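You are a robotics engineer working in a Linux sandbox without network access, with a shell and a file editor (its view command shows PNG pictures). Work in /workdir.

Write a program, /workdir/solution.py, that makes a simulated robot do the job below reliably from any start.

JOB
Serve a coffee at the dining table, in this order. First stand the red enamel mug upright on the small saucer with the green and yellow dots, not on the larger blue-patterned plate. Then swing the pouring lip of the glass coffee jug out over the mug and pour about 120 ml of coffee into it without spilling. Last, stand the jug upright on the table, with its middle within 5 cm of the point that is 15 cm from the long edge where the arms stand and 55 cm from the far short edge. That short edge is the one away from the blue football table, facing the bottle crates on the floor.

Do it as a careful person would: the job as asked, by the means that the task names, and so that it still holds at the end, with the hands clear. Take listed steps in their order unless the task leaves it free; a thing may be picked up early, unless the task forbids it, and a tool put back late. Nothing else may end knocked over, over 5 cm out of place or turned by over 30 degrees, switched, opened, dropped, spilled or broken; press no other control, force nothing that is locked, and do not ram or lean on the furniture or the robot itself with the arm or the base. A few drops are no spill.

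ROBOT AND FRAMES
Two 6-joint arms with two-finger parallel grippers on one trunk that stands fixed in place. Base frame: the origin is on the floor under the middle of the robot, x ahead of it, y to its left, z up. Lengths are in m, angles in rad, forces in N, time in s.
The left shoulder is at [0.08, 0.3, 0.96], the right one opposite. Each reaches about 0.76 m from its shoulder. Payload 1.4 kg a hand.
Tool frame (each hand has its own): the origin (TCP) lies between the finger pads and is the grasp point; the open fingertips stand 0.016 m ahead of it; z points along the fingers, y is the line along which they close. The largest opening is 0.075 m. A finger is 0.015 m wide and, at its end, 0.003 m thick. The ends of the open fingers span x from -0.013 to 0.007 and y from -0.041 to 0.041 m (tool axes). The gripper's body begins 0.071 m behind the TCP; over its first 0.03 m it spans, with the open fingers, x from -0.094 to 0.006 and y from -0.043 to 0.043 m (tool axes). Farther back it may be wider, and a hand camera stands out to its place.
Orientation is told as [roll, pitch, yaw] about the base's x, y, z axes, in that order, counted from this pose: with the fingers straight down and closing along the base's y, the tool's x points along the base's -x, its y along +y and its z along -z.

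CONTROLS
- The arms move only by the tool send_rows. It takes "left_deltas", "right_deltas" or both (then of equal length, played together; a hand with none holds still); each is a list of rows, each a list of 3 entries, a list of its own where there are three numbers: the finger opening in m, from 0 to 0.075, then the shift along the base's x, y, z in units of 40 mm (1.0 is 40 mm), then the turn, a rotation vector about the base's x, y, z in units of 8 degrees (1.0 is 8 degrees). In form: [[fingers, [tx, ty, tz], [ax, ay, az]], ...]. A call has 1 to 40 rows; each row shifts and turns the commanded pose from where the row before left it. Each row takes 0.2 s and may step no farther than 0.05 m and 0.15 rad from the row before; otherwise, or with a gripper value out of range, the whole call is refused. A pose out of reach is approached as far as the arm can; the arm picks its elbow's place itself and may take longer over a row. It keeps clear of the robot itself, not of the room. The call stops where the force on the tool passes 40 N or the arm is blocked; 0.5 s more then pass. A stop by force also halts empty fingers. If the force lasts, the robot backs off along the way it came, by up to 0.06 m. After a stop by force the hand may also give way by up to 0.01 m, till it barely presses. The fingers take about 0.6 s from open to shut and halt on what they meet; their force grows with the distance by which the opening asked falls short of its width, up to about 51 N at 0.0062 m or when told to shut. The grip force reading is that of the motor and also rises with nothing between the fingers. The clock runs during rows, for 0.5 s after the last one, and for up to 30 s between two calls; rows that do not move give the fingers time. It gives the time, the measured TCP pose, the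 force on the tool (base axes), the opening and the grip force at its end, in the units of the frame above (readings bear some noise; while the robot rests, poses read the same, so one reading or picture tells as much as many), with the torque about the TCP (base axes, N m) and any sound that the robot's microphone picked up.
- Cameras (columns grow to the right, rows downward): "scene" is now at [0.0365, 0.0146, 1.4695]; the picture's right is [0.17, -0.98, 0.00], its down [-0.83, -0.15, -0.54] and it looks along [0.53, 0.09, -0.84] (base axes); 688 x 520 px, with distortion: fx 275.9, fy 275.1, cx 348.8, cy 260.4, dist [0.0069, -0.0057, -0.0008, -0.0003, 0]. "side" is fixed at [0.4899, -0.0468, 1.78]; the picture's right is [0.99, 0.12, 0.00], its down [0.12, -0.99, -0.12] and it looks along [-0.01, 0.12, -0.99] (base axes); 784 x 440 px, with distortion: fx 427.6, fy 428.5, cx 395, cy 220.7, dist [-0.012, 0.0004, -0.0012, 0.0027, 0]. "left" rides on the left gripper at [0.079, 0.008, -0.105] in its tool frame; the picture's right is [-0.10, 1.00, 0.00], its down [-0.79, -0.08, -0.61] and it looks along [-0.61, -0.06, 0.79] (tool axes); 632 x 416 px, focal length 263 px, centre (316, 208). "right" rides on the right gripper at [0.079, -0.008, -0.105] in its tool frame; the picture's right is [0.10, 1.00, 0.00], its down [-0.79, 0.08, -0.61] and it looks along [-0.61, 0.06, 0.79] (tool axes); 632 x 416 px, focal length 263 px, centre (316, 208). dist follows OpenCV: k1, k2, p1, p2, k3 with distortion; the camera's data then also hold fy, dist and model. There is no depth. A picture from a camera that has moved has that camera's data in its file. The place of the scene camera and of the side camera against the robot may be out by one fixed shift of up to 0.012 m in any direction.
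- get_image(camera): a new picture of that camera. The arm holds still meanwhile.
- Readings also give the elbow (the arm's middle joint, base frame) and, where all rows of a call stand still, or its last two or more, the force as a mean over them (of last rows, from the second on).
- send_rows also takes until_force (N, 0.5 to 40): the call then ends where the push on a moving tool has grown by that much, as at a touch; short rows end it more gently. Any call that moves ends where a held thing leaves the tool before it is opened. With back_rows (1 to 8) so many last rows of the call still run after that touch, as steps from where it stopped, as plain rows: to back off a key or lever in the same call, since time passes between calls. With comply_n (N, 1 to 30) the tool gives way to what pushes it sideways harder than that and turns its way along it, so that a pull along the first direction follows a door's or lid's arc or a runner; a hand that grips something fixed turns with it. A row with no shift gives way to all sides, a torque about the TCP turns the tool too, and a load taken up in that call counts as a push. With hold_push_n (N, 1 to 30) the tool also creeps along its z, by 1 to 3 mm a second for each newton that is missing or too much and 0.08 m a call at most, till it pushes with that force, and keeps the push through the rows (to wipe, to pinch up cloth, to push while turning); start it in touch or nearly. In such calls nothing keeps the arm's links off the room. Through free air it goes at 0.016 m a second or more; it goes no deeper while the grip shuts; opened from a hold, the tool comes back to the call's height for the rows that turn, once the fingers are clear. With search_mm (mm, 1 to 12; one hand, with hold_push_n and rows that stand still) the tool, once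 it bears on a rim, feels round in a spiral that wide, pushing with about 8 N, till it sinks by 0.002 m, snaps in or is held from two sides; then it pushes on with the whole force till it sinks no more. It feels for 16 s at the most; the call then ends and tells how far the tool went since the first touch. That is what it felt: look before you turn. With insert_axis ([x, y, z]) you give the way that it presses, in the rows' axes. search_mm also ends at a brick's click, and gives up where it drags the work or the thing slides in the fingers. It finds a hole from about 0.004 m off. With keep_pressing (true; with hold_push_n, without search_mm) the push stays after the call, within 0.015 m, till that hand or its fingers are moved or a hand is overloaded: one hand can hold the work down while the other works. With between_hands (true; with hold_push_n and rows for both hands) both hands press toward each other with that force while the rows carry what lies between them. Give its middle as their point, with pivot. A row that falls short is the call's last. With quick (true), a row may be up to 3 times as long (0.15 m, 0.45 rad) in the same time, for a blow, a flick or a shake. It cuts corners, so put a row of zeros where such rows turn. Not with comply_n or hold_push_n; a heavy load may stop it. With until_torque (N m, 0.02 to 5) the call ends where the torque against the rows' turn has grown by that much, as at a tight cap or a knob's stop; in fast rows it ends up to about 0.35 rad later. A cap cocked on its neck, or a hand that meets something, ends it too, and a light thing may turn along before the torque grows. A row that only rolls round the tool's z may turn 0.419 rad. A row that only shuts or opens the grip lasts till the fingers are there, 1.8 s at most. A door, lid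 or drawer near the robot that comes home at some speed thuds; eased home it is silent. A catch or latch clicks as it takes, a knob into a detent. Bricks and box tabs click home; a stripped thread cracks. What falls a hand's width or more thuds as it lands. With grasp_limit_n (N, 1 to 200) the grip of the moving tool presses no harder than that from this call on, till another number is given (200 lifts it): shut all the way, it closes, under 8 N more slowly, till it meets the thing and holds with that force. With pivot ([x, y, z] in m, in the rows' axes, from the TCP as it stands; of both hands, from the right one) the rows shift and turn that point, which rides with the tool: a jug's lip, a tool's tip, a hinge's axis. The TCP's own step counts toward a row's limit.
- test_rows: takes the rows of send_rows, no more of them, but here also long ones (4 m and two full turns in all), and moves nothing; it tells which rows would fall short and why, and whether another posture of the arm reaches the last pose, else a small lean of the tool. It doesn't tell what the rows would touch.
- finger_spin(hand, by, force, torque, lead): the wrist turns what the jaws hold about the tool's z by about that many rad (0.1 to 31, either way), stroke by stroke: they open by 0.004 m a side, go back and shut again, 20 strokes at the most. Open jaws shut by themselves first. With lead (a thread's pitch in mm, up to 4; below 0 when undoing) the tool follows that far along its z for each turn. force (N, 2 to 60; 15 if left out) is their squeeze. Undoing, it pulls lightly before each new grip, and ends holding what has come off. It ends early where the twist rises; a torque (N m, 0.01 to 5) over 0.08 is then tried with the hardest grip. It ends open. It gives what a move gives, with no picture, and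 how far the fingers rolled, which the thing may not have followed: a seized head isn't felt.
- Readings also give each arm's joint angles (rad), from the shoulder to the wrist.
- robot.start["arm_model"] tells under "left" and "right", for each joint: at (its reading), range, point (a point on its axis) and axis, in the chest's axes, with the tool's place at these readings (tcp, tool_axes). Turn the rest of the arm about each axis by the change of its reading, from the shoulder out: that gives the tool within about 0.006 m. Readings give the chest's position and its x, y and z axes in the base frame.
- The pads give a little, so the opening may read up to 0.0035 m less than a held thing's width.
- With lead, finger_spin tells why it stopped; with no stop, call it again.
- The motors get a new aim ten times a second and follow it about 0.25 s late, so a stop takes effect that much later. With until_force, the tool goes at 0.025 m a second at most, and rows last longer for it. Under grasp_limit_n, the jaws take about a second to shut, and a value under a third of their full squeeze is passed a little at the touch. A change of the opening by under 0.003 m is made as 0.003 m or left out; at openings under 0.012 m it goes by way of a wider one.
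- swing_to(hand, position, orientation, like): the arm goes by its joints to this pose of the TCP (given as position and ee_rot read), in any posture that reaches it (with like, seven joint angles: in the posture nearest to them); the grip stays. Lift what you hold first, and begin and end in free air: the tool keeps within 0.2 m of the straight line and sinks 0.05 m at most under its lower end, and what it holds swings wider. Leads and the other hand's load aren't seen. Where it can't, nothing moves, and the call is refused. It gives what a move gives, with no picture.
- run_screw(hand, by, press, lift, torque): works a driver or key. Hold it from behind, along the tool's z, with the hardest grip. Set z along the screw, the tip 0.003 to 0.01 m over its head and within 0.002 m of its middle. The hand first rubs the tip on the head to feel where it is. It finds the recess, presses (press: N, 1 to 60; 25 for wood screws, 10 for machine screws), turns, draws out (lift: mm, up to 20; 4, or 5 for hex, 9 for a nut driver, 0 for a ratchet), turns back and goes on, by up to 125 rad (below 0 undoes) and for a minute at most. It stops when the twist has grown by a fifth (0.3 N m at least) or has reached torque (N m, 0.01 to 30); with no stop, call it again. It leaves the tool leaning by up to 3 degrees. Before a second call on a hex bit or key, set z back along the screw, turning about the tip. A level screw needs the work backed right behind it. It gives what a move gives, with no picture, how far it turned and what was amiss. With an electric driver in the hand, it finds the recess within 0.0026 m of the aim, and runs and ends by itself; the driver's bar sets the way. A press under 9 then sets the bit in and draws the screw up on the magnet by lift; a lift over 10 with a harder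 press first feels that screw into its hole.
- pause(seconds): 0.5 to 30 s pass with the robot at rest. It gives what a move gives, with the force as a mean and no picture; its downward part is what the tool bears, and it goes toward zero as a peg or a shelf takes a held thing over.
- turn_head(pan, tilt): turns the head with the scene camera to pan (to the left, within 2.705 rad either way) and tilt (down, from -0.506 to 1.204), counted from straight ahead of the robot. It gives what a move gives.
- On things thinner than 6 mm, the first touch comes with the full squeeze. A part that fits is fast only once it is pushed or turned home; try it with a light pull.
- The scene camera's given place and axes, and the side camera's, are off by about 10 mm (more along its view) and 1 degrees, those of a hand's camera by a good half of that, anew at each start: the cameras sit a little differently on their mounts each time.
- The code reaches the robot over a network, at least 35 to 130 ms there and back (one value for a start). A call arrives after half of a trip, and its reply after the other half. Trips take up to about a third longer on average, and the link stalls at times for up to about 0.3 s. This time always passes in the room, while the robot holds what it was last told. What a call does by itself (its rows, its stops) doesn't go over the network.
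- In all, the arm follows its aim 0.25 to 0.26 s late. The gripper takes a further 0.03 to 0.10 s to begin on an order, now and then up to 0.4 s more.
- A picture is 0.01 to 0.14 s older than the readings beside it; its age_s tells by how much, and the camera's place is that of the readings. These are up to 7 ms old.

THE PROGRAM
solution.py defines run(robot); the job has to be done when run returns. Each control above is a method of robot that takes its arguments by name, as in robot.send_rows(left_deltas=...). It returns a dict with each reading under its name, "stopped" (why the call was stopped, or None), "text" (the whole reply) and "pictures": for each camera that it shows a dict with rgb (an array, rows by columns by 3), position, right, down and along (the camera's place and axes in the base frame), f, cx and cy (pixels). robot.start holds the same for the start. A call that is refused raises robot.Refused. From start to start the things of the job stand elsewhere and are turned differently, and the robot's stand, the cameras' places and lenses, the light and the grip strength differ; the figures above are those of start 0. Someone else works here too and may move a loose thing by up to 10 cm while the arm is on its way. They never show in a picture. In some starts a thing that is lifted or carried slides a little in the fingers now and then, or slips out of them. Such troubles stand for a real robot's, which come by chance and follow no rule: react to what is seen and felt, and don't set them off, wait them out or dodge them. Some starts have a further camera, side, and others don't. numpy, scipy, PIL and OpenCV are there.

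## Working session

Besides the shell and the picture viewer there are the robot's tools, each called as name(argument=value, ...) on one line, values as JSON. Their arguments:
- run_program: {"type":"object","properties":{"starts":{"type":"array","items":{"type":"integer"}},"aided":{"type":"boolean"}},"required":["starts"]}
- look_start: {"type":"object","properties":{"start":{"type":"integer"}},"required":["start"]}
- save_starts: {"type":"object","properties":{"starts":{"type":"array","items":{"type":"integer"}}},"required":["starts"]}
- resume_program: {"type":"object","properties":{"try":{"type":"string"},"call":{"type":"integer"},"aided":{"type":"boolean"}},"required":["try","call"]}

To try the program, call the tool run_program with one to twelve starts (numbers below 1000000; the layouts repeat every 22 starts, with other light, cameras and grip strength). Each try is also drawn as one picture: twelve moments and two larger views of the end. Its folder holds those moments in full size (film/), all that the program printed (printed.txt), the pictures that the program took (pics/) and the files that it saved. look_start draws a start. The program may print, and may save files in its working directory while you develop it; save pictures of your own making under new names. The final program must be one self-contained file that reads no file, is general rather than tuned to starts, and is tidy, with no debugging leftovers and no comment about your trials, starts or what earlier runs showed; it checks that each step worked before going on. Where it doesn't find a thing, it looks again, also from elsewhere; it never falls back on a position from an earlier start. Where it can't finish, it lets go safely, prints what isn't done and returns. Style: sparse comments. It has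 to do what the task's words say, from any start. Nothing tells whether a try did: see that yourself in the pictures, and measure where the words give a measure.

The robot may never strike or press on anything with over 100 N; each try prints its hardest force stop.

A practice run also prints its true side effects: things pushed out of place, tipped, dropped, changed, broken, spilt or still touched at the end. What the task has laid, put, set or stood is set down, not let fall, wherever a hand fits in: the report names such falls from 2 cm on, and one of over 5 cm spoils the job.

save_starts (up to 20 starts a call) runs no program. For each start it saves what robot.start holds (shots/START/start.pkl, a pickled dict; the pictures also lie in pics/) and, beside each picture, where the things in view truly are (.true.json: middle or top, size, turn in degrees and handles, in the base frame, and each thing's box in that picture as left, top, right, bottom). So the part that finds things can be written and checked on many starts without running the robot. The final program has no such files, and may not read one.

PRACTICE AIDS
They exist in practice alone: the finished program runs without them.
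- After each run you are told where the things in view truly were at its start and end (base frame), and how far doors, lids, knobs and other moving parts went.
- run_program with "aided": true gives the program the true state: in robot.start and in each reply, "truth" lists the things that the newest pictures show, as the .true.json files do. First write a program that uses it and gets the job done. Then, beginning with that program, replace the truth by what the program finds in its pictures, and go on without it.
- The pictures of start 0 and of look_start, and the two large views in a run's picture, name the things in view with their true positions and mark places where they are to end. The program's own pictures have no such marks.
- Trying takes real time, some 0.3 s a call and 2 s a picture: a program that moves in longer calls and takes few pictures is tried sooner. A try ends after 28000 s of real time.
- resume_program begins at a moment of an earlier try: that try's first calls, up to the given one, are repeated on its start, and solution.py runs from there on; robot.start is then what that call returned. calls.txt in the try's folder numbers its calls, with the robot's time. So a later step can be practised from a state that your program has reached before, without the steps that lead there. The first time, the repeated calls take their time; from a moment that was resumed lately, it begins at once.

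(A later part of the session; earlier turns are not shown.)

View /workdir/v/a.png

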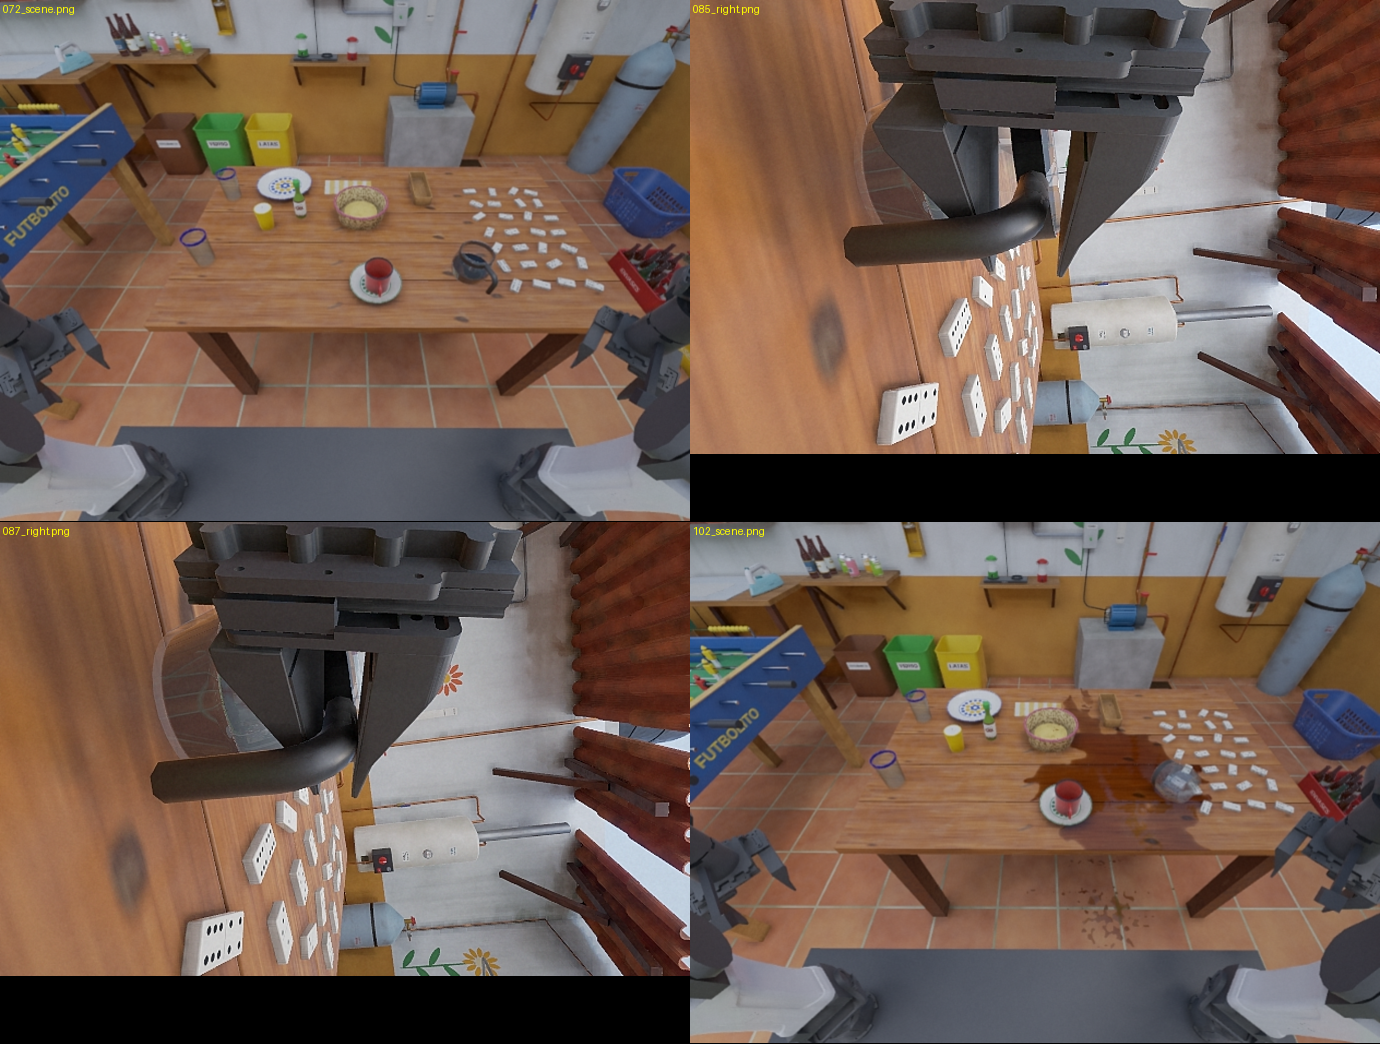

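View /workdir/runs/105_start222/film.png

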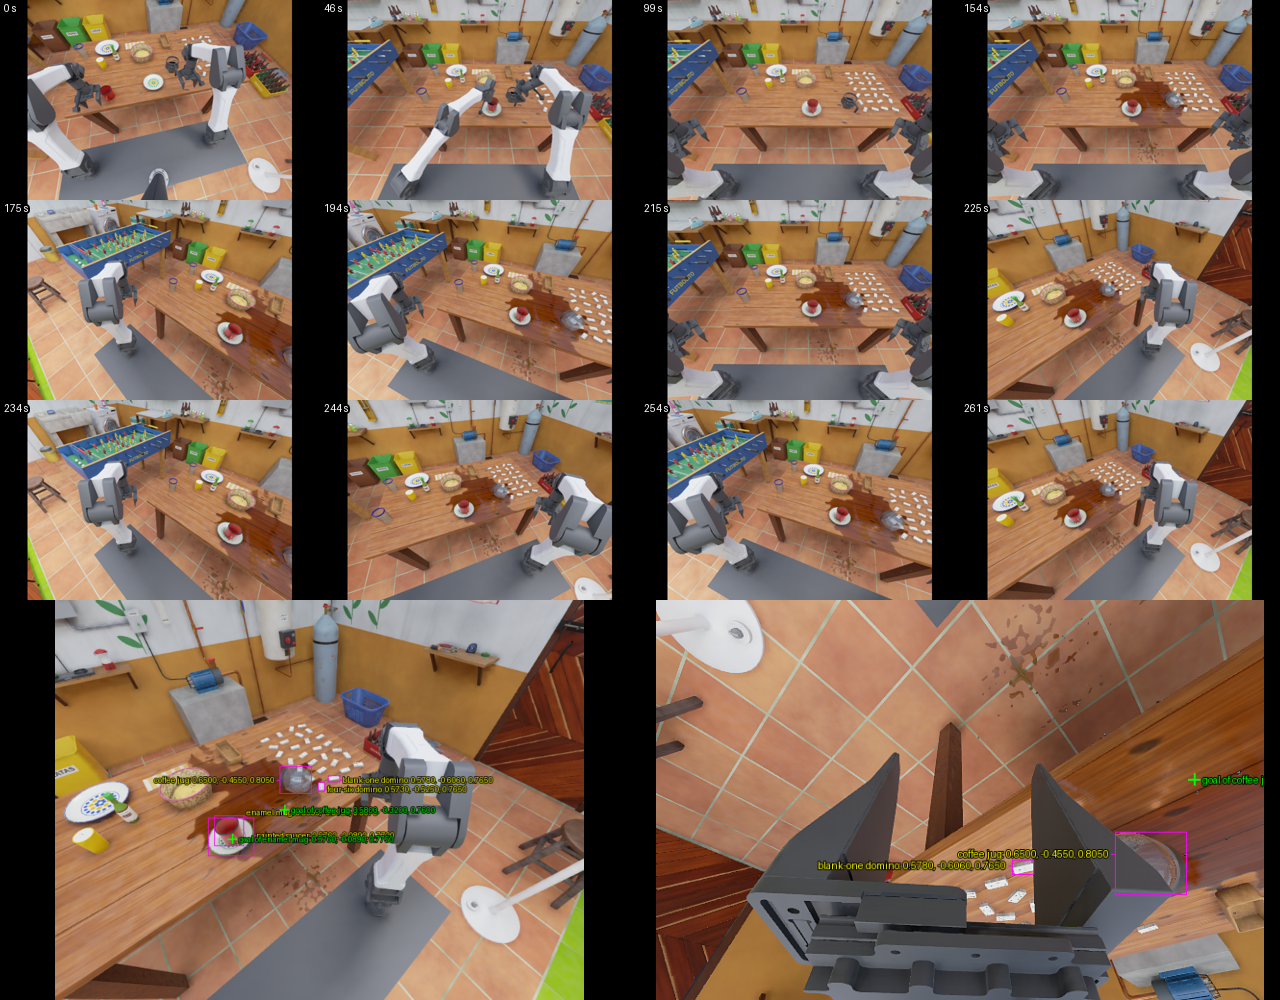

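```bash
cd /workdir && wc -l src/*.py && cat src/f_job.py
```

```text
  223 src/a_math.py
  228 src/b_view.py
  286 src/c_things.py
  179 src/d_rig.py
  313 src/e_plan.py
  416 src/f_job.py
 1645 total

# ---------------------------------------------------------------- the job

WANTED_ML = 120
ML_PER_RAD = 600
JUG_GOAL = np.r_[np.array([0.15, 0.55]) - TABLE_HALF, 0]
JUG_MIDDLE = -0.014 * X


def on_table(pose):
    return upright([*pose.p[:2], TABLE_Z], pose.yaw)


def apart(a, b):
    return norm((a.p - b.p)[..., :2])


def parked(arm):
    return as_right(arm.hand, Pose([0.21, -0.47, 0.97], pointing(-0.85, rad(84))))


def see(view, thing, outline, guess, search, hint=None):
    """The thing near where it is expected, or close by a hint, as a hand's camera sees it."""
    fit = fit_near(view, outline, guess, search)
    if hint:
        fit = best_of([fit, fit_near(view, outline, hint, NEXT_LOOK)])
    for axis in (X, -X, Y, -Y):
        if fit.quality < 0.38:
            fit = best_of([fit, fit_near(view, outline, guess.turned(turn(axis, 0.09), guess(CENTRE)), search)])
    if fit.quality < (0.36 if search is FIRST_LOOK else 0.26) or norm(fit.pose.up - guess.up) > 0.35:
        raise Trouble(f"the {thing.name} is not where it was expected")
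    return fit.pose


def dose_tilts(rest, onset, extra):
    """A short, full stream, since a trickle would run down the glass; then time for the waves to die down."""
    start = onset + rad(7)
    return np.r_[np.linspace(rest, start, 4)[1:3], np.linspace(start + extra, start, 1 + int(extra / 0.0267))[::-1],
                 np.linspace(start + extra, rest, 4)[1:], [rest] * 7]


class Job:
    def __init__(self, robot):
        self.rig = Rig(robot)
        self.things = self.mug, self.saucer, self.jug = Mug(), Saucer(), Jug()
        self.table = self.room = self.pan = self.onset = None
        self.depths, self.poured, self.served, self.surveyed, self.toppled = [], 0.0, False, False, False
        self.setbacks = self.strokes = 0

    # ------------------------------------------------------------ looking

    def begin(self):
        """Clear the view, and find each hand's camera on the way."""
        for arm in self.rig.arms:
            if not arm.lens:
                pictures = [self.rig.picture(arm.hand)]
                arm.move(arm.aim + 0.08 * Z)
                pictures.append(self.rig.picture(arm.hand))
                arm.move(parked(arm))
                arm.calibrate([*pictures, self.rig.picture(arm.hand)])
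        best = NO_FIT
        for pan in (0, -0.2, 0.2, -0.4, 0.4):
            view = self.rig.look(pan)
            stated = view.pose
            fit = find_table(view)
            if fit.quality > best.quality:
                best, self.pan, mount = fit, pan, stated.inverse @ view.pose
            if best.quality > 0.33:
                break
        if best.quality < 0.2:
            raise Trouble("the table's edges are not to be seen")
        self.table, self.rig.head_mount = best.pose, mount

    def spot(self, view, thing, lenience):
        """The thing in a view of the whole table, or None."""
        guesses = [fit.pose for fit in candidates(view, self.table, thing)]
        recalled = [on_table(pose) for pose in (thing.pose, thing is self.saucer and self.mug.pose) if pose]
        fit = best_of([fit_near(view, thing.body, guess, FROM_ABOVE) for guess in guesses + recalled])
        if fit.quality < thing.plain and thing is self.mug and guesses:
            fit = best_of([fit, mug_askew(view, guesses[0].p)])
        if fit.quality < thing.plain - lenience:
            return None
        pose = with_handle(view, thing, fit.pose)
        return pose if thing is self.mug and pose.tilt > rad(12) else on_table(pose)

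    def survey(self):
        """Park both arms and find everything anew, turning the head where something does not show."""
        if not self.table:
            self.begin()
        for arm in self.rig.arms:
            self.travel(arm, parked(arm))
            arm.regain_track()
        whole = self.rig.look(self.pan)
        for thing in self.things:
            for pan, lenience in ((0, 0), (0.35, 0), (-0.35, 0), (0.7, 0), (-0.7, 0), (0, 0.1)):
                view = self.rig.look(self.pan + pan) if pan else whole
                pose = self.spot(view, thing, lenience)
                if pose:
                    break
            else:
                raise Trouble(f"the {thing.name} is not to be seen on the table")
            thing.pose = pose
            if thing is self.jug:
                self.depths.append(coffee_in_jug(view, pose))
        if apart(self.mug.pose, self.saucer.pose) < 0.05:
            self.mug.pose += SEAT
        self.room = Room(self.rig, self.table, whole, self.things, self.room)

    # ------------------------------------------------------------ moving and gripping

    def travel(self, arm, goal, opening=OPEN):
        arm.opening = opening
        if norm(goal.p - arm.aim.p) > 0.001:
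            arm.move(*(free_way(self.room, arm, goal) if self.room else [goal]))

    def take(self, arm, thing, hold, grip, route):
        """Steer the fingers to a grip and shut them. Gives the grip that was got."""
        self.travel(arm, backed_off(thing.pose @ grip), hold.opening)
        seen = see(arm.look(), thing, thing.outline, thing.pose, FIRST_LOOK)
        if apart(seen, thing.pose) > 0.045 + 0.01 * self.setbacks or norm(step(thing.pose, seen)[1]) > 0.4:
            raise Trouble(f"the {thing.name} has been moved")
        arm.align(thing.pose, seen, grip)
        grip = rocked(self.room, arm, thing, hold, grip, route)
        for distance in (0.045, 0.018, 0):
            if slack(arm.hand, seen @ grip) < 0:
                raise Trouble(f"the {thing.name} is out of reach")
            arm.settle(backed_off(seen @ grip, distance))
            before, seen = seen, see(arm.look(), thing, thing.outline, seen, NEXT_LOOK)
            if norm((seen @ grip).p - (before @ grip).p) > 0.011 + 0.25 * distance:
                raise Trouble(f"the {thing.name} has shifted")
        arm.grip(0)
        view = arm.look()
        seen = see(view, thing, thing.outline, seen, JUST_GRIPPED)
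        held = seen.inverse @ view.hand
        if not hold.widths[0] < arm.width < hold.widths[1] or norm(held.p - grip.p) > 0.012:
            raise Trouble(f"the grip on the {thing.name} is not sound")
        arm.align(thing.pose, seen, held)
        return held

    def carry(self, arm, thing, held, route, land):
        """Take a thing along a route in one call, lifting it first and setting it down if it is to land."""
        tools, load = [arm.own(pose @ held) for pose in route], Load(thing.weight, held.inverse(MIDDLE))
        lifting = not arm.laden
        if lifting and min(slack(arm.hand, tool, load) for tool in (arm.aim, *tools)) < -0.025:
            raise Trouble(f"the {thing.name} cannot be carried with this grip")
        arm.load = load
        commands = arm.taking_up(4)[1:] if lifting else []
        commands += arm.course(tools, 0.08, 0.4, 33 - len(commands))
        try:
            arm.send(commands + (arm.taking_up(6)[::-1] if land else commands[-1:]))
        finally:
            if land or not arm.laden:
                thing.pose = on_table(arm.common(arm.aim) @ held.inverse)
        if land:
            self.let_go(arm)

    def let_go(self, arm):
        arm.load, arm.twist, arm.offset = NO_LOAD, Pose(), arm.offset / 2
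        if not arm.opening:
            arm.grip(min(arm.width + 0.032, 0.06))
        if arm.opening < OPEN:
            way = backed_off(arm.aim, 0.05), backed_off(arm.aim)
            arm.move(*(relieved(arm, pose, pose.p, [X, Y, Z]) for pose in way), speed=0.1)
            arm.opening = OPEN

    def shift(self, thing, stroke, onto_saucer=False):
        """Move a thing by its rim, low over the table; should that fail, take it back."""
        if stroke.cost >= HOPELESS:
            raise Trouble(f"no hand can move the {thing.name} by its rim")
        arm, route = stroke.arm, stroke.route
        higher = np.maximum(soft(apart(route, self.saucer.pose), 0.21, 0.15), soft(route.tilt, 0, 0.6))
        aloft = route + along(Z, LIFT + 0.032 * higher * (thing is self.mug))
        held = self.take(arm, thing, BY_RIM, stroke.grip, aloft)
        try:
            self.carry(arm, thing, held, [*aloft] + [route[-1]] * (not onto_saucer), not onto_saucer)
            if onto_saucer:
                self.seat_mug(arm, held, aloft[-1])
        finally:
            if arm.laden:
                reached = norm(arm.own(aloft @ held).p - arm.aim.p).argmin()
                self.carry(arm, thing, held, [*aloft[reached::-1], route[0]], True)

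    # ------------------------------------------------------------ the mug

    def seat_mug(self, arm, held, over):
        """Lower the mug into the saucer's well while the other hand's camera sees both."""
        watcher, saucer, self.mug.pose = self.rig.other(arm), self.saucer.pose, over
        hand = arm_balls(arm.hand, arm.pose)
        busy = np.vstack([hand, arm_balls(arm.hand, backed_off(arm.pose + -0.03 * Z))])
        wanted = np.vstack([saucer(ring(0.09, 0.02, 12)), over(ring(0.05, MUG_TOP))])
        self.travel(watcher, plan_watch(self.room, watcher, saucer(MIDDLE), wanted, busy, hand[1:], rad(32))[0])
        link, search = Pose(), FIRST_LOOK
        for attempt in range(5):
            view, felt = watcher.look(), arm.pose @ held.inverse
            mug = see(view, self.mug, self.mug.body, link @ felt, search)
            view.cover_balls(mug.place(self.mug.balls))
            saucer = see(view, self.saucer, self.saucer.body, saucer, search)
            link, search = mug @ felt.inverse, NEXT_LOOK
            shift = saucer(SEAT) - mug.p
            if norm(shift[:2]) > 0.12:
                raise Trouble("the saucer has been moved")
            righted = arm.pose.turned(between(mug.up, unit(saucer.up + 0.3 * Z)), felt.p)
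            goal = relieved(arm, righted + shift, felt.p + shift, [Z])
            if norm(shift[:2]) < 0.003 + 0.002 * attempt and shift[2] > -0.016:
                arm.nudge(goal + -0.002 * Z)
                arm.send(arm.taking_up(2)[::-1])
                return self.let_go(arm)
            if norm(shift[:2]) > 0.012:
                arm.nudge(goal + max(0.025, -shift[2]) * Z)
            arm.settle(goal + 0.009 * Z)
        raise Trouble("the mug does not come over the saucer")

    def place_mug(self):
        mug, saucer = self.mug, self.saucer
        if apart(mug.pose, saucer.pose) < 0.018 and mug.pose.tilt < 0.1:
            return True
        turns = rad(np.arange(-105, 106, 15))
        crosswise = cos(mug.pose.yaw + turns - self.table.yaw - pi / 2) ** 2
        routes = bowed_routes(self.room, mug, saucer.pose(SEAT), turns, 0.3 * abs(turns) + crosswise, [saucer])
        stroke = plan_stroke(self.room, mug, *routes)
        if not stroke.whole:
            stroke.route.p[-1, 2] = TABLE_Z
        self.shift(mug, stroke, stroke.whole)
        return False

    # ------------------------------------------------------------ the coffee

    def jug_stroke(self, stands, costs):
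        """One stroke by the rim toward the best of these poses."""
        turns = wrap(stands.yaw - self.jug.pose.yaw)
        turns, i = np.r_[turns, turns - 2 * pi * np.sign(turns)], np.tile(np.arange(len(turns)), 2)
        costs = costs[i] + 0.9 * abs(turns) + 7 * apart(stands, self.jug.pose)[i]
        best = np.argsort(costs)[:150]
        routes = bowed_routes(self.room, self.jug, stands.p[i[best]], turns[best], costs[best])
        return plan_stroke(self.room, self.jug, *routes)

    def serve(self):
        if self.served:
            return True
        if not self.place_mug():
            return False
        room, jug, rim = self.room, self.jug, self.mug.pose(MUG_TOP * Z)
        _, arm, grip, azimuth = plan_pour(room, jug, rim)
        over = pouring(rim, azimuth, READY_TILT) @ tipped(-READY_TILT)
        cost = plan_carry(room, arm, jug, grip, jug.pose, over)[1] + stand_costs(room, arm, jug, grip, jug.pose)
        if cost > 4 + 2 * self.strokes:
            stands, costs = free_stands(room, jug, jug.pose.p)
            costs += sum(stand_costs(room, arm, jug, grip, stands @ upright(0 * Z, yaw)) for yaw in (-0.17, 0.17))
            costs += room.doubt(stands) + remoteness(jug, stands) + 0.7 * abs(wrap(stands.yaw - azimuth))
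            stroke = self.jug_stroke(stands, costs)
            if stroke.cost < min(cost + 6, HOPELESS) or cost >= HOPELESS:
                self.shift(jug, stroke)
                self.strokes += 1
                return False
        held = self.take(arm, jug, BY_HANDLE, grip, pour_poses(rim, azimuth)[1:])
        try:
            self.carry(arm, jug, held, plan_carry(room, arm, jug, held, jug.pose, over)[0], False)
            if self.swung_down(arm, held):
                self.lay_jug(arm, held, over)
            else:
                self.pour(arm, held, azimuth)
        finally:
            for _ in range(3):
                if arm.laden:
                    self.put_jug(arm, held, over)
        return False

    def swung_down(self, arm, held):
        """Whether the jug has come to hang by the handle's long bar, which relieves the wrist at the same opening."""
        if step(arm.pose, arm.aim)[1] @ (arm.aim @ held.inverse).R[:, 1] < rad(5) or arm.wedged > rad(10):
            return False
        view = arm.look()
        return fit_near(view, jug_handle, view.hand @ held.inverse, JUST_GRIPPED).quality < 0.26

    def lay_jug(self, arm, held, over):
        """Such a jug cannot be stood up. Lay it with its handle leaning inward, lest it roll off the table."""
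        print("the jug has swung down in the fingers")
        self.toppled, arm.load = True, Load(self.jug.weight / 2, 0 * Z)
        stands, costs = free_stands(self.room, self.jug, self.jug.pose.p)
        lying = stands @ leaned(held, 0, rad(45)) + 0.03 * Z
        costs += 9 * apart(stands, self.jug.pose) + abs(wrap(stands.yaw - over.yaw))
        costs += sum(strain(slack(arm.hand, arm.own(lying @ held) + rise * Z) / 0.2) for rise in (0, 0.1))
        self.carry(arm, self.jug, held, lying[costs.argmin()] + [0.1 * Z, 0 * Z], True)
        self.travel(arm, parked(arm))

    def watch_mug(self, watcher):
        """The watching hand's view, set right by the mug that it shows."""
        view, mug = watcher.look(), self.mug.pose
        seen = see(view, self.mug, self.mug.body, mug, FIRST_LOOK)
        view.pose = view.pose.turned(between(seen.up, Z), seen.p) + (mug.p - seen.p)
        self.poured = coffee_in_mug(view, mug)
        self.jug.weight = Jug.weight - 0.0098 * self.poured
        view.cover_balls(mug.place(self.mug.balls))
        return view

    def pour(self, arm, held, azimuth):
        """Pour in doses; between them the other hand's camera reads the mug and steers the lip."""
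        watcher, mug, rim = self.rig.other(arm), self.mug.pose, self.mug.pose(MUG_TOP * Z)
        self.travel(watcher, watch_pour(self.room, arm, self.jug, rim, held, azimuth)[0])
        arm.check_hold()
        held = tipped(arm.wedged).inverse @ held
        arm.move(arm.own(pouring(rim, azimuth, READY_TILT) @ held), speed=0.06, spin=0.35)
        self.onset = self.onset or rad(56.3 - 850 * (np.median(self.depths) - 0.044))
        link, misreadings, attempt, dosed = None, [0.0], 0, False
        while attempt < 7 and self.onset < rad(80):
            view, felt = self.watch_mug(watcher), arm.common(arm.pose) @ held.inverse
            if self.poured > WANTED_ML - 8:
                self.served = True
                return
            arm.check_hold()
            if not link and apart(mug, see(view, self.saucer, self.saucer.body, mug + -SEAT, NEXT_LOOK)) > 0.03:
                raise Trouble("the mug is off the saucer")
            jug = see(view, self.jug, jug_mouth, felt, IN_OTHER_HAND if link else FIRST_LOOK, link and link @ felt)
            if norm((lowest_of_rim(jug) - lowest_of_rim(felt))[:2]) > 0.045 + 0.005 * self.setbacks:
                raise Trouble("the lip is not where the arm should have it")
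            link = jug @ felt.inverse
            if not dosed:
                misreadings.append(jug.tilt - felt.tilt)
                tilt = felt.tilt + np.mean(misreadings) + rad(2)
            rest, extra = max(tilt, self.onset - rad(12)), min(WANTED_ML - self.poured, 75) / ML_PER_RAD
            miss = pouring(rim, azimuth, tilt)(JUG_LIP) - lowest_of_rim(jug)
            dose = tipping(arm.aim, held, azimuth, tilt, dose_tilts(tilt, self.onset, extra))
            aimed = rest - tilt < rad(3) and norm(miss) < 0.005 + 0.001 * attempt
            if aimed and slack(arm.hand, dose, arm.load).min() > -0.03:
                self.dose(arm, dose)
                self.onset, attempt, dosed = self.onset + extra, 0, True
            else:
                aim = arm.aim + miss * (1 if attempt == 0 else 0.75)
                dose = tipping(aim, held, azimuth, tilt, dose_tilts(rest, self.onset, extra))
                lip = (aim @ held.inverse)(JUG_LIP)
                swing = relief(arm, dose, lip, [Z])
                arm.move(dose[-1].turned(turn(swing), lip), speed=0.05, spin=0.2)
                tilt, azimuth, attempt = rest, azimuth + swing[2], attempt + 1
        raise Trouble("the lip does not come over the mug" if attempt else "no more coffee comes")

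    def dose(self, arm, poses):
        try:
            arm.send(braced(arm.hand, poses, arm.load))
        except Trouble:
            arm.move(poses[-1])
            raise

    def put_jug(self, arm, grip, over):
        """Stand the jug on its goal or as near to it as this hand can; with the mug still to fill, where it stood."""
        room, jug, watcher = self.room, self.jug, self.rig.other(arm)
        # Of a jug that has tipped in the fingers, the table rights the last few degrees.
        pitch = np.clip(arm.wedged - rad(12), 0, LEAN)
        held, lean = tipped(pitch).inverse @ grip, LEAN - pitch
        here = arm.common(arm.aim) @ held.inverse
        if norm((here(JUG_LIP) - over(JUG_LIP))[:2]) > 0.1:
            over = upright(here.p + 0.02 * Z, here.yaw)
        goal, yaw = (self.table(JUG_GOAL), over.yaw) if self.served else (jug.pose(JUG_MIDDLE), jug.pose.yaw)
        stands, costs = free_stands(room, jug, goal)
        off, stands = norm(stands.p - goal), stands @ Pose(-JUG_MIDDLE)
        costs += stand_costs(room, arm, jug, held, stands, lean) + 0.5 * abs(wrap(stands.yaw - yaw))
        again = remoteness(jug, stands) + fetch_costs(room, arm, jug, grip, stands)
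        costs += (off > 0.001) * (3 + 10 * off + room.doubt(stands) + again)
        best = np.argsort(costs)[:8]
        routes, extra = zip(*(plan_carry(room, arm, jug, held, stands[i], over, lean) for i in best))
        i = np.argmin(costs[best] + extra)
        route = [*routes[i][::-1], *(stands[best[i]] + [0.008 * Z, 0 * Z])]
        try:
            arm.move(arm.aim + 0.02 * Z, arm.own(route[0] @ held), speed=0.06, spin=0.35)
            self.travel(watcher, parked(watcher))
            self.carry(arm, jug, held, route, True)
        except Trouble as trouble:
            print(trouble)
            arm.failures.append(arm.aim.up)

    def place_jug(self):
        if not self.place_mug():
            return False
        goal = self.table(JUG_GOAL)
        if norm(self.jug.pose(JUG_MIDDLE) - goal) < 0.018:
            return True
        yaws = self.jug.pose.yaw + rad(np.arange(-60, 61, 10))
        self.shift(self.jug, self.jug_stroke(upright(goal, yaws) @ Pose(-JUG_MIDDLE), 0 * yaws))
        return False

    # ------------------------------------------------------------ the whole

    def recover(self, trouble):
        print(trouble)
        self.setbacks += 1
        for arm in self.rig.arms:
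            if not isinstance(trouble, Slip):
                arm.failures.append(arm.aim.up)
            try:
                self.let_go(arm)
            except Trouble as further:
                print(further)

    def see_through(self, work):
        """Look and act until the step is seen to be done."""
        self.setbacks = self.strokes = 0
        for _ in range(20):
            try:
                if not self.surveyed:
                    self.survey()
                self.surveyed = False
                self.surveyed = work()
            except Trouble as trouble:
                self.recover(trouble)
            if self.surveyed or self.toppled or self.setbacks > 9:
                break
        return self.surveyed


def run(robot):
    job = Job(robot)
    steps = [(job.place_mug, "the mug is not on the saucer"), (job.serve, "the coffee is not poured"),
             (job.place_jug, "the jug is not in its place")]
    while steps and job.see_through(steps[0][0]):
        steps.pop(0)
    for _, undone in steps:
        print("Not done:", undone)
```

```bash
cd /workdir && cat src/d_rig.py
```

```text
# ---------------------------------------------------------------- the robot

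def step(a, b):
    return b.p - a.p, turn_vector(b.R @ a.R.T)


def stepped(pose, shift, twist):
    return Pose(pose.p + shift, turn(twist) @ pose.R)


def eased(knots, speed, spin, most):
    """Poses 0.2 s apart along straight legs, easing in and out; speed in m/s, spin in rad/s."""
    legs = [step(a, b) for a, b in zip(knots, knots[1:])]
    times = np.cumsum([0] + [max(norm(shift) / speed, norm(twist) / spin, 1e-3) for shift, twist in legs])
    ramp = min(3, int(times[-1] / 0.4))
    count = min(int(np.ceil(times[-1] / 0.2)) + ramp, most)
    pace = np.minimum(np.minimum(np.arange(1, count + 1), np.arange(count, 0, -1)), ramp + 1)
    path = []
    for t in times[-1] * np.cumsum(pace) / pace.sum():
        i = min(np.searchsorted(times, t), len(legs)) - 1
        part = (t - times[i]) / (times[i + 1] - times[i])
        path.append(stepped(knots[i], part * legs[i][0], part * legs[i][1]))
    return path


class Arm:
    """One arm. It keeps track of the commanded pose, which leads the measured one under a load."""

    def __init__(self, rig, hand):
        self.rig, self.hand = rig, hand
        self.opening, self.gripped, self.load = OPEN, OPEN, NO_LOAD
        self.command = self.aim = self.pose
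        self.twist, self.offset, self.adrift = Pose(), 0 * Z, False
        self.mount, self.lens, self.failures = camera_mount(hand), None, []

    @property
    def pose(self):
        rolled = Rotation.from_euler("xyz", self.rig.state[self.hand + "_ee_rot"]).as_matrix()
        return Pose(self.rig.state[self.hand + "_position"], rolled @ FINGERS_DOWN)

    @property
    def width(self):
        return self.rig.state[self.hand + "_width"]

    @property
    def wedged(self):
        """The angle by which a handle has tipped between the fingers, from how far it has pushed them apart."""
        return 50 * max(0.0, self.width - self.gripped)

    @property
    def laden(self):
        return self.load.weight > 0 and self.width > 0.001

    def align(self, expected, seen, grip):
        """Note how a thing lies to this arm, against the head's view of it."""
        self.twist, self.offset = grip.inverse @ Pose(R=expected.R.T @ seen.R) @ grip, seen.p - expected.p

    def own(self, poses):
        """Tool poses from the head's view of the table, as this arm has found things to lie."""
        return poses @ self.twist + self.offset

    def common(self, pose):
        """The reverse of `own`."""
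        return (pose + -self.offset) @ self.twist.inverse

    def check_hold(self):
        if abs(self.width - self.gripped) > 0.0035:
            raise Slip(f"the load has slipped in the {self.hand} hand")

    def trust(self, poses):
        """Less than 1 where the fingers would point as they did when something went wrong."""
        return np.prod([1 - 0.5 * soft(norm(poses.up - way), 0.5, 0.1) for way in self.failures], 0)

    def send(self, commands):
        """Play commanded poses, one a row."""
        rows, halfway = [], []
        for command in commands:
            shift, twist = step(self.command, command)
            parts = int(max(norm(shift) / 0.049, norm(twist) / 0.148)) + 1
            rows += [[self.opening, (shift / parts / 0.04).tolist(), (twist / parts / rad(8)).tolist()]] * parts
            halfway += [stepped(self.command, k * shift, k * twist) for k in (np.arange(parts) + 0.5) / parts]
            self.command = command
        for i in range(0, len(rows), 40):
            reply = self.rig.call("send_rows", **{self.hand + "_deltas": rows[i:i + 40]})
            if reply["stopped"]:
                self.command = self.aim = self.pose
                raise Trouble(f"the {self.hand} arm stopped: {reply['stopped']}")
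            short = "".join(str(text) for key, text in reply.items() if "out of reach" in key)
            if short:
                last_row = i + int(re.search(r"\d+", short).group())
                self.command, self.aim, self.adrift = halfway[last_row - 1], self.pose, True
                if self.laden:
                    raise Trouble(f"the {self.hand} arm fell short with its load")
                return

    def regain_track(self):
        """A move that falls short leaves the command in doubt; at rest in free air, the measured pose tells it."""
        if self.adrift:
            self.command = self.aim = self.pose
            self.adrift = False

    def course(self, poses, speed, spin, most=80):
        path = eased([self.aim, *poses], speed, spin, most)
        self.aim = path[-1]
        return [braced(self.hand, pose, self.load) for pose in path]

    def taking_up(self, rows):
        """Commands that keep the tool in place while its load grows from nothing."""
        weights = np.linspace(0, self.load.weight, rows + 1)
        return [braced(self.hand, self.aim, Load(weight, self.load.middle)) for weight in weights]

    def move(self, *poses, speed=0.22, spin=0.7):
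        commands = self.course(poses, speed, spin)
        self.send(commands + commands[-1:])

    def nudge(self, pose):
        """Move by what the measured pose lacks of `pose`."""
        self.move(stepped(self.aim, *step(self.pose, pose)), speed=0.05, spin=0.25)

    def settle(self, pose, within=0.0015):
        """Work off what friction leaves of a move."""
        for _ in range(3):
            shift, twist = step(self.pose, pose)
            if norm(shift) > within or norm(twist) > 8 * within:
                self.nudge(pose)

    def grip(self, opening):
        self.opening = opening
        self.send([self.command] * 4)
        self.gripped = self.width

    def calibrate(self, pictures):
        """Find the camera on the hand, and what it can see past the open fingers."""
        fit = fit_mount(self.hand, pictures)
        if fit.quality > 0.3:
            self.mount = fit.pose
        self.lens = View(pictures[-1])
        self.lens.pose = self.mount
        for solid in hand_solids(OPEN):
            self.lens.cover(solid)

    def look(self):
        view = View(self.rig.picture(self.hand))
        view.hand = view.pose @ camera_mount(self.hand).inverse
        view.pose = view.hand @ self.mount
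        for solid in hand_solids(self.width):
            view.cover(view.hand(solid))
        return view


class Rig:
    def __init__(self, robot):
        self.robot, self.state = robot, dict(robot.start)
        self.arms = [Arm(self, hand) for hand in SIDE]
        self.head_mount = Pose()

    def other(self, arm):
        return self.arms[arm is self.arms[0]]

    def call(self, control, **arguments):
        try:
            reply = getattr(self.robot, control)(**arguments)
        except self.robot.Refused as refusal:
            raise Trouble(f"{control} was refused: {refusal}") from refusal
        self.state.update(reply)
        return reply

    def picture(self, camera):
        return self.robot.get_image(camera=camera)["pictures"][camera]

    def look(self, pan, tilt=0.85):
        if norm(np.subtract(self.state["head pan, tilt"], [pan, tilt])) > 0.02:
            self.call("turn_head", pan=float(pan), tilt=tilt)
        view = View(self.picture("scene"))
        view.pose = view.pose @ self.head_mount
        for arm in self.arms:
            view.cover_balls(arm_balls(arm.hand, arm.pose) + [0, 0, 0, 0.015])
        return view
```

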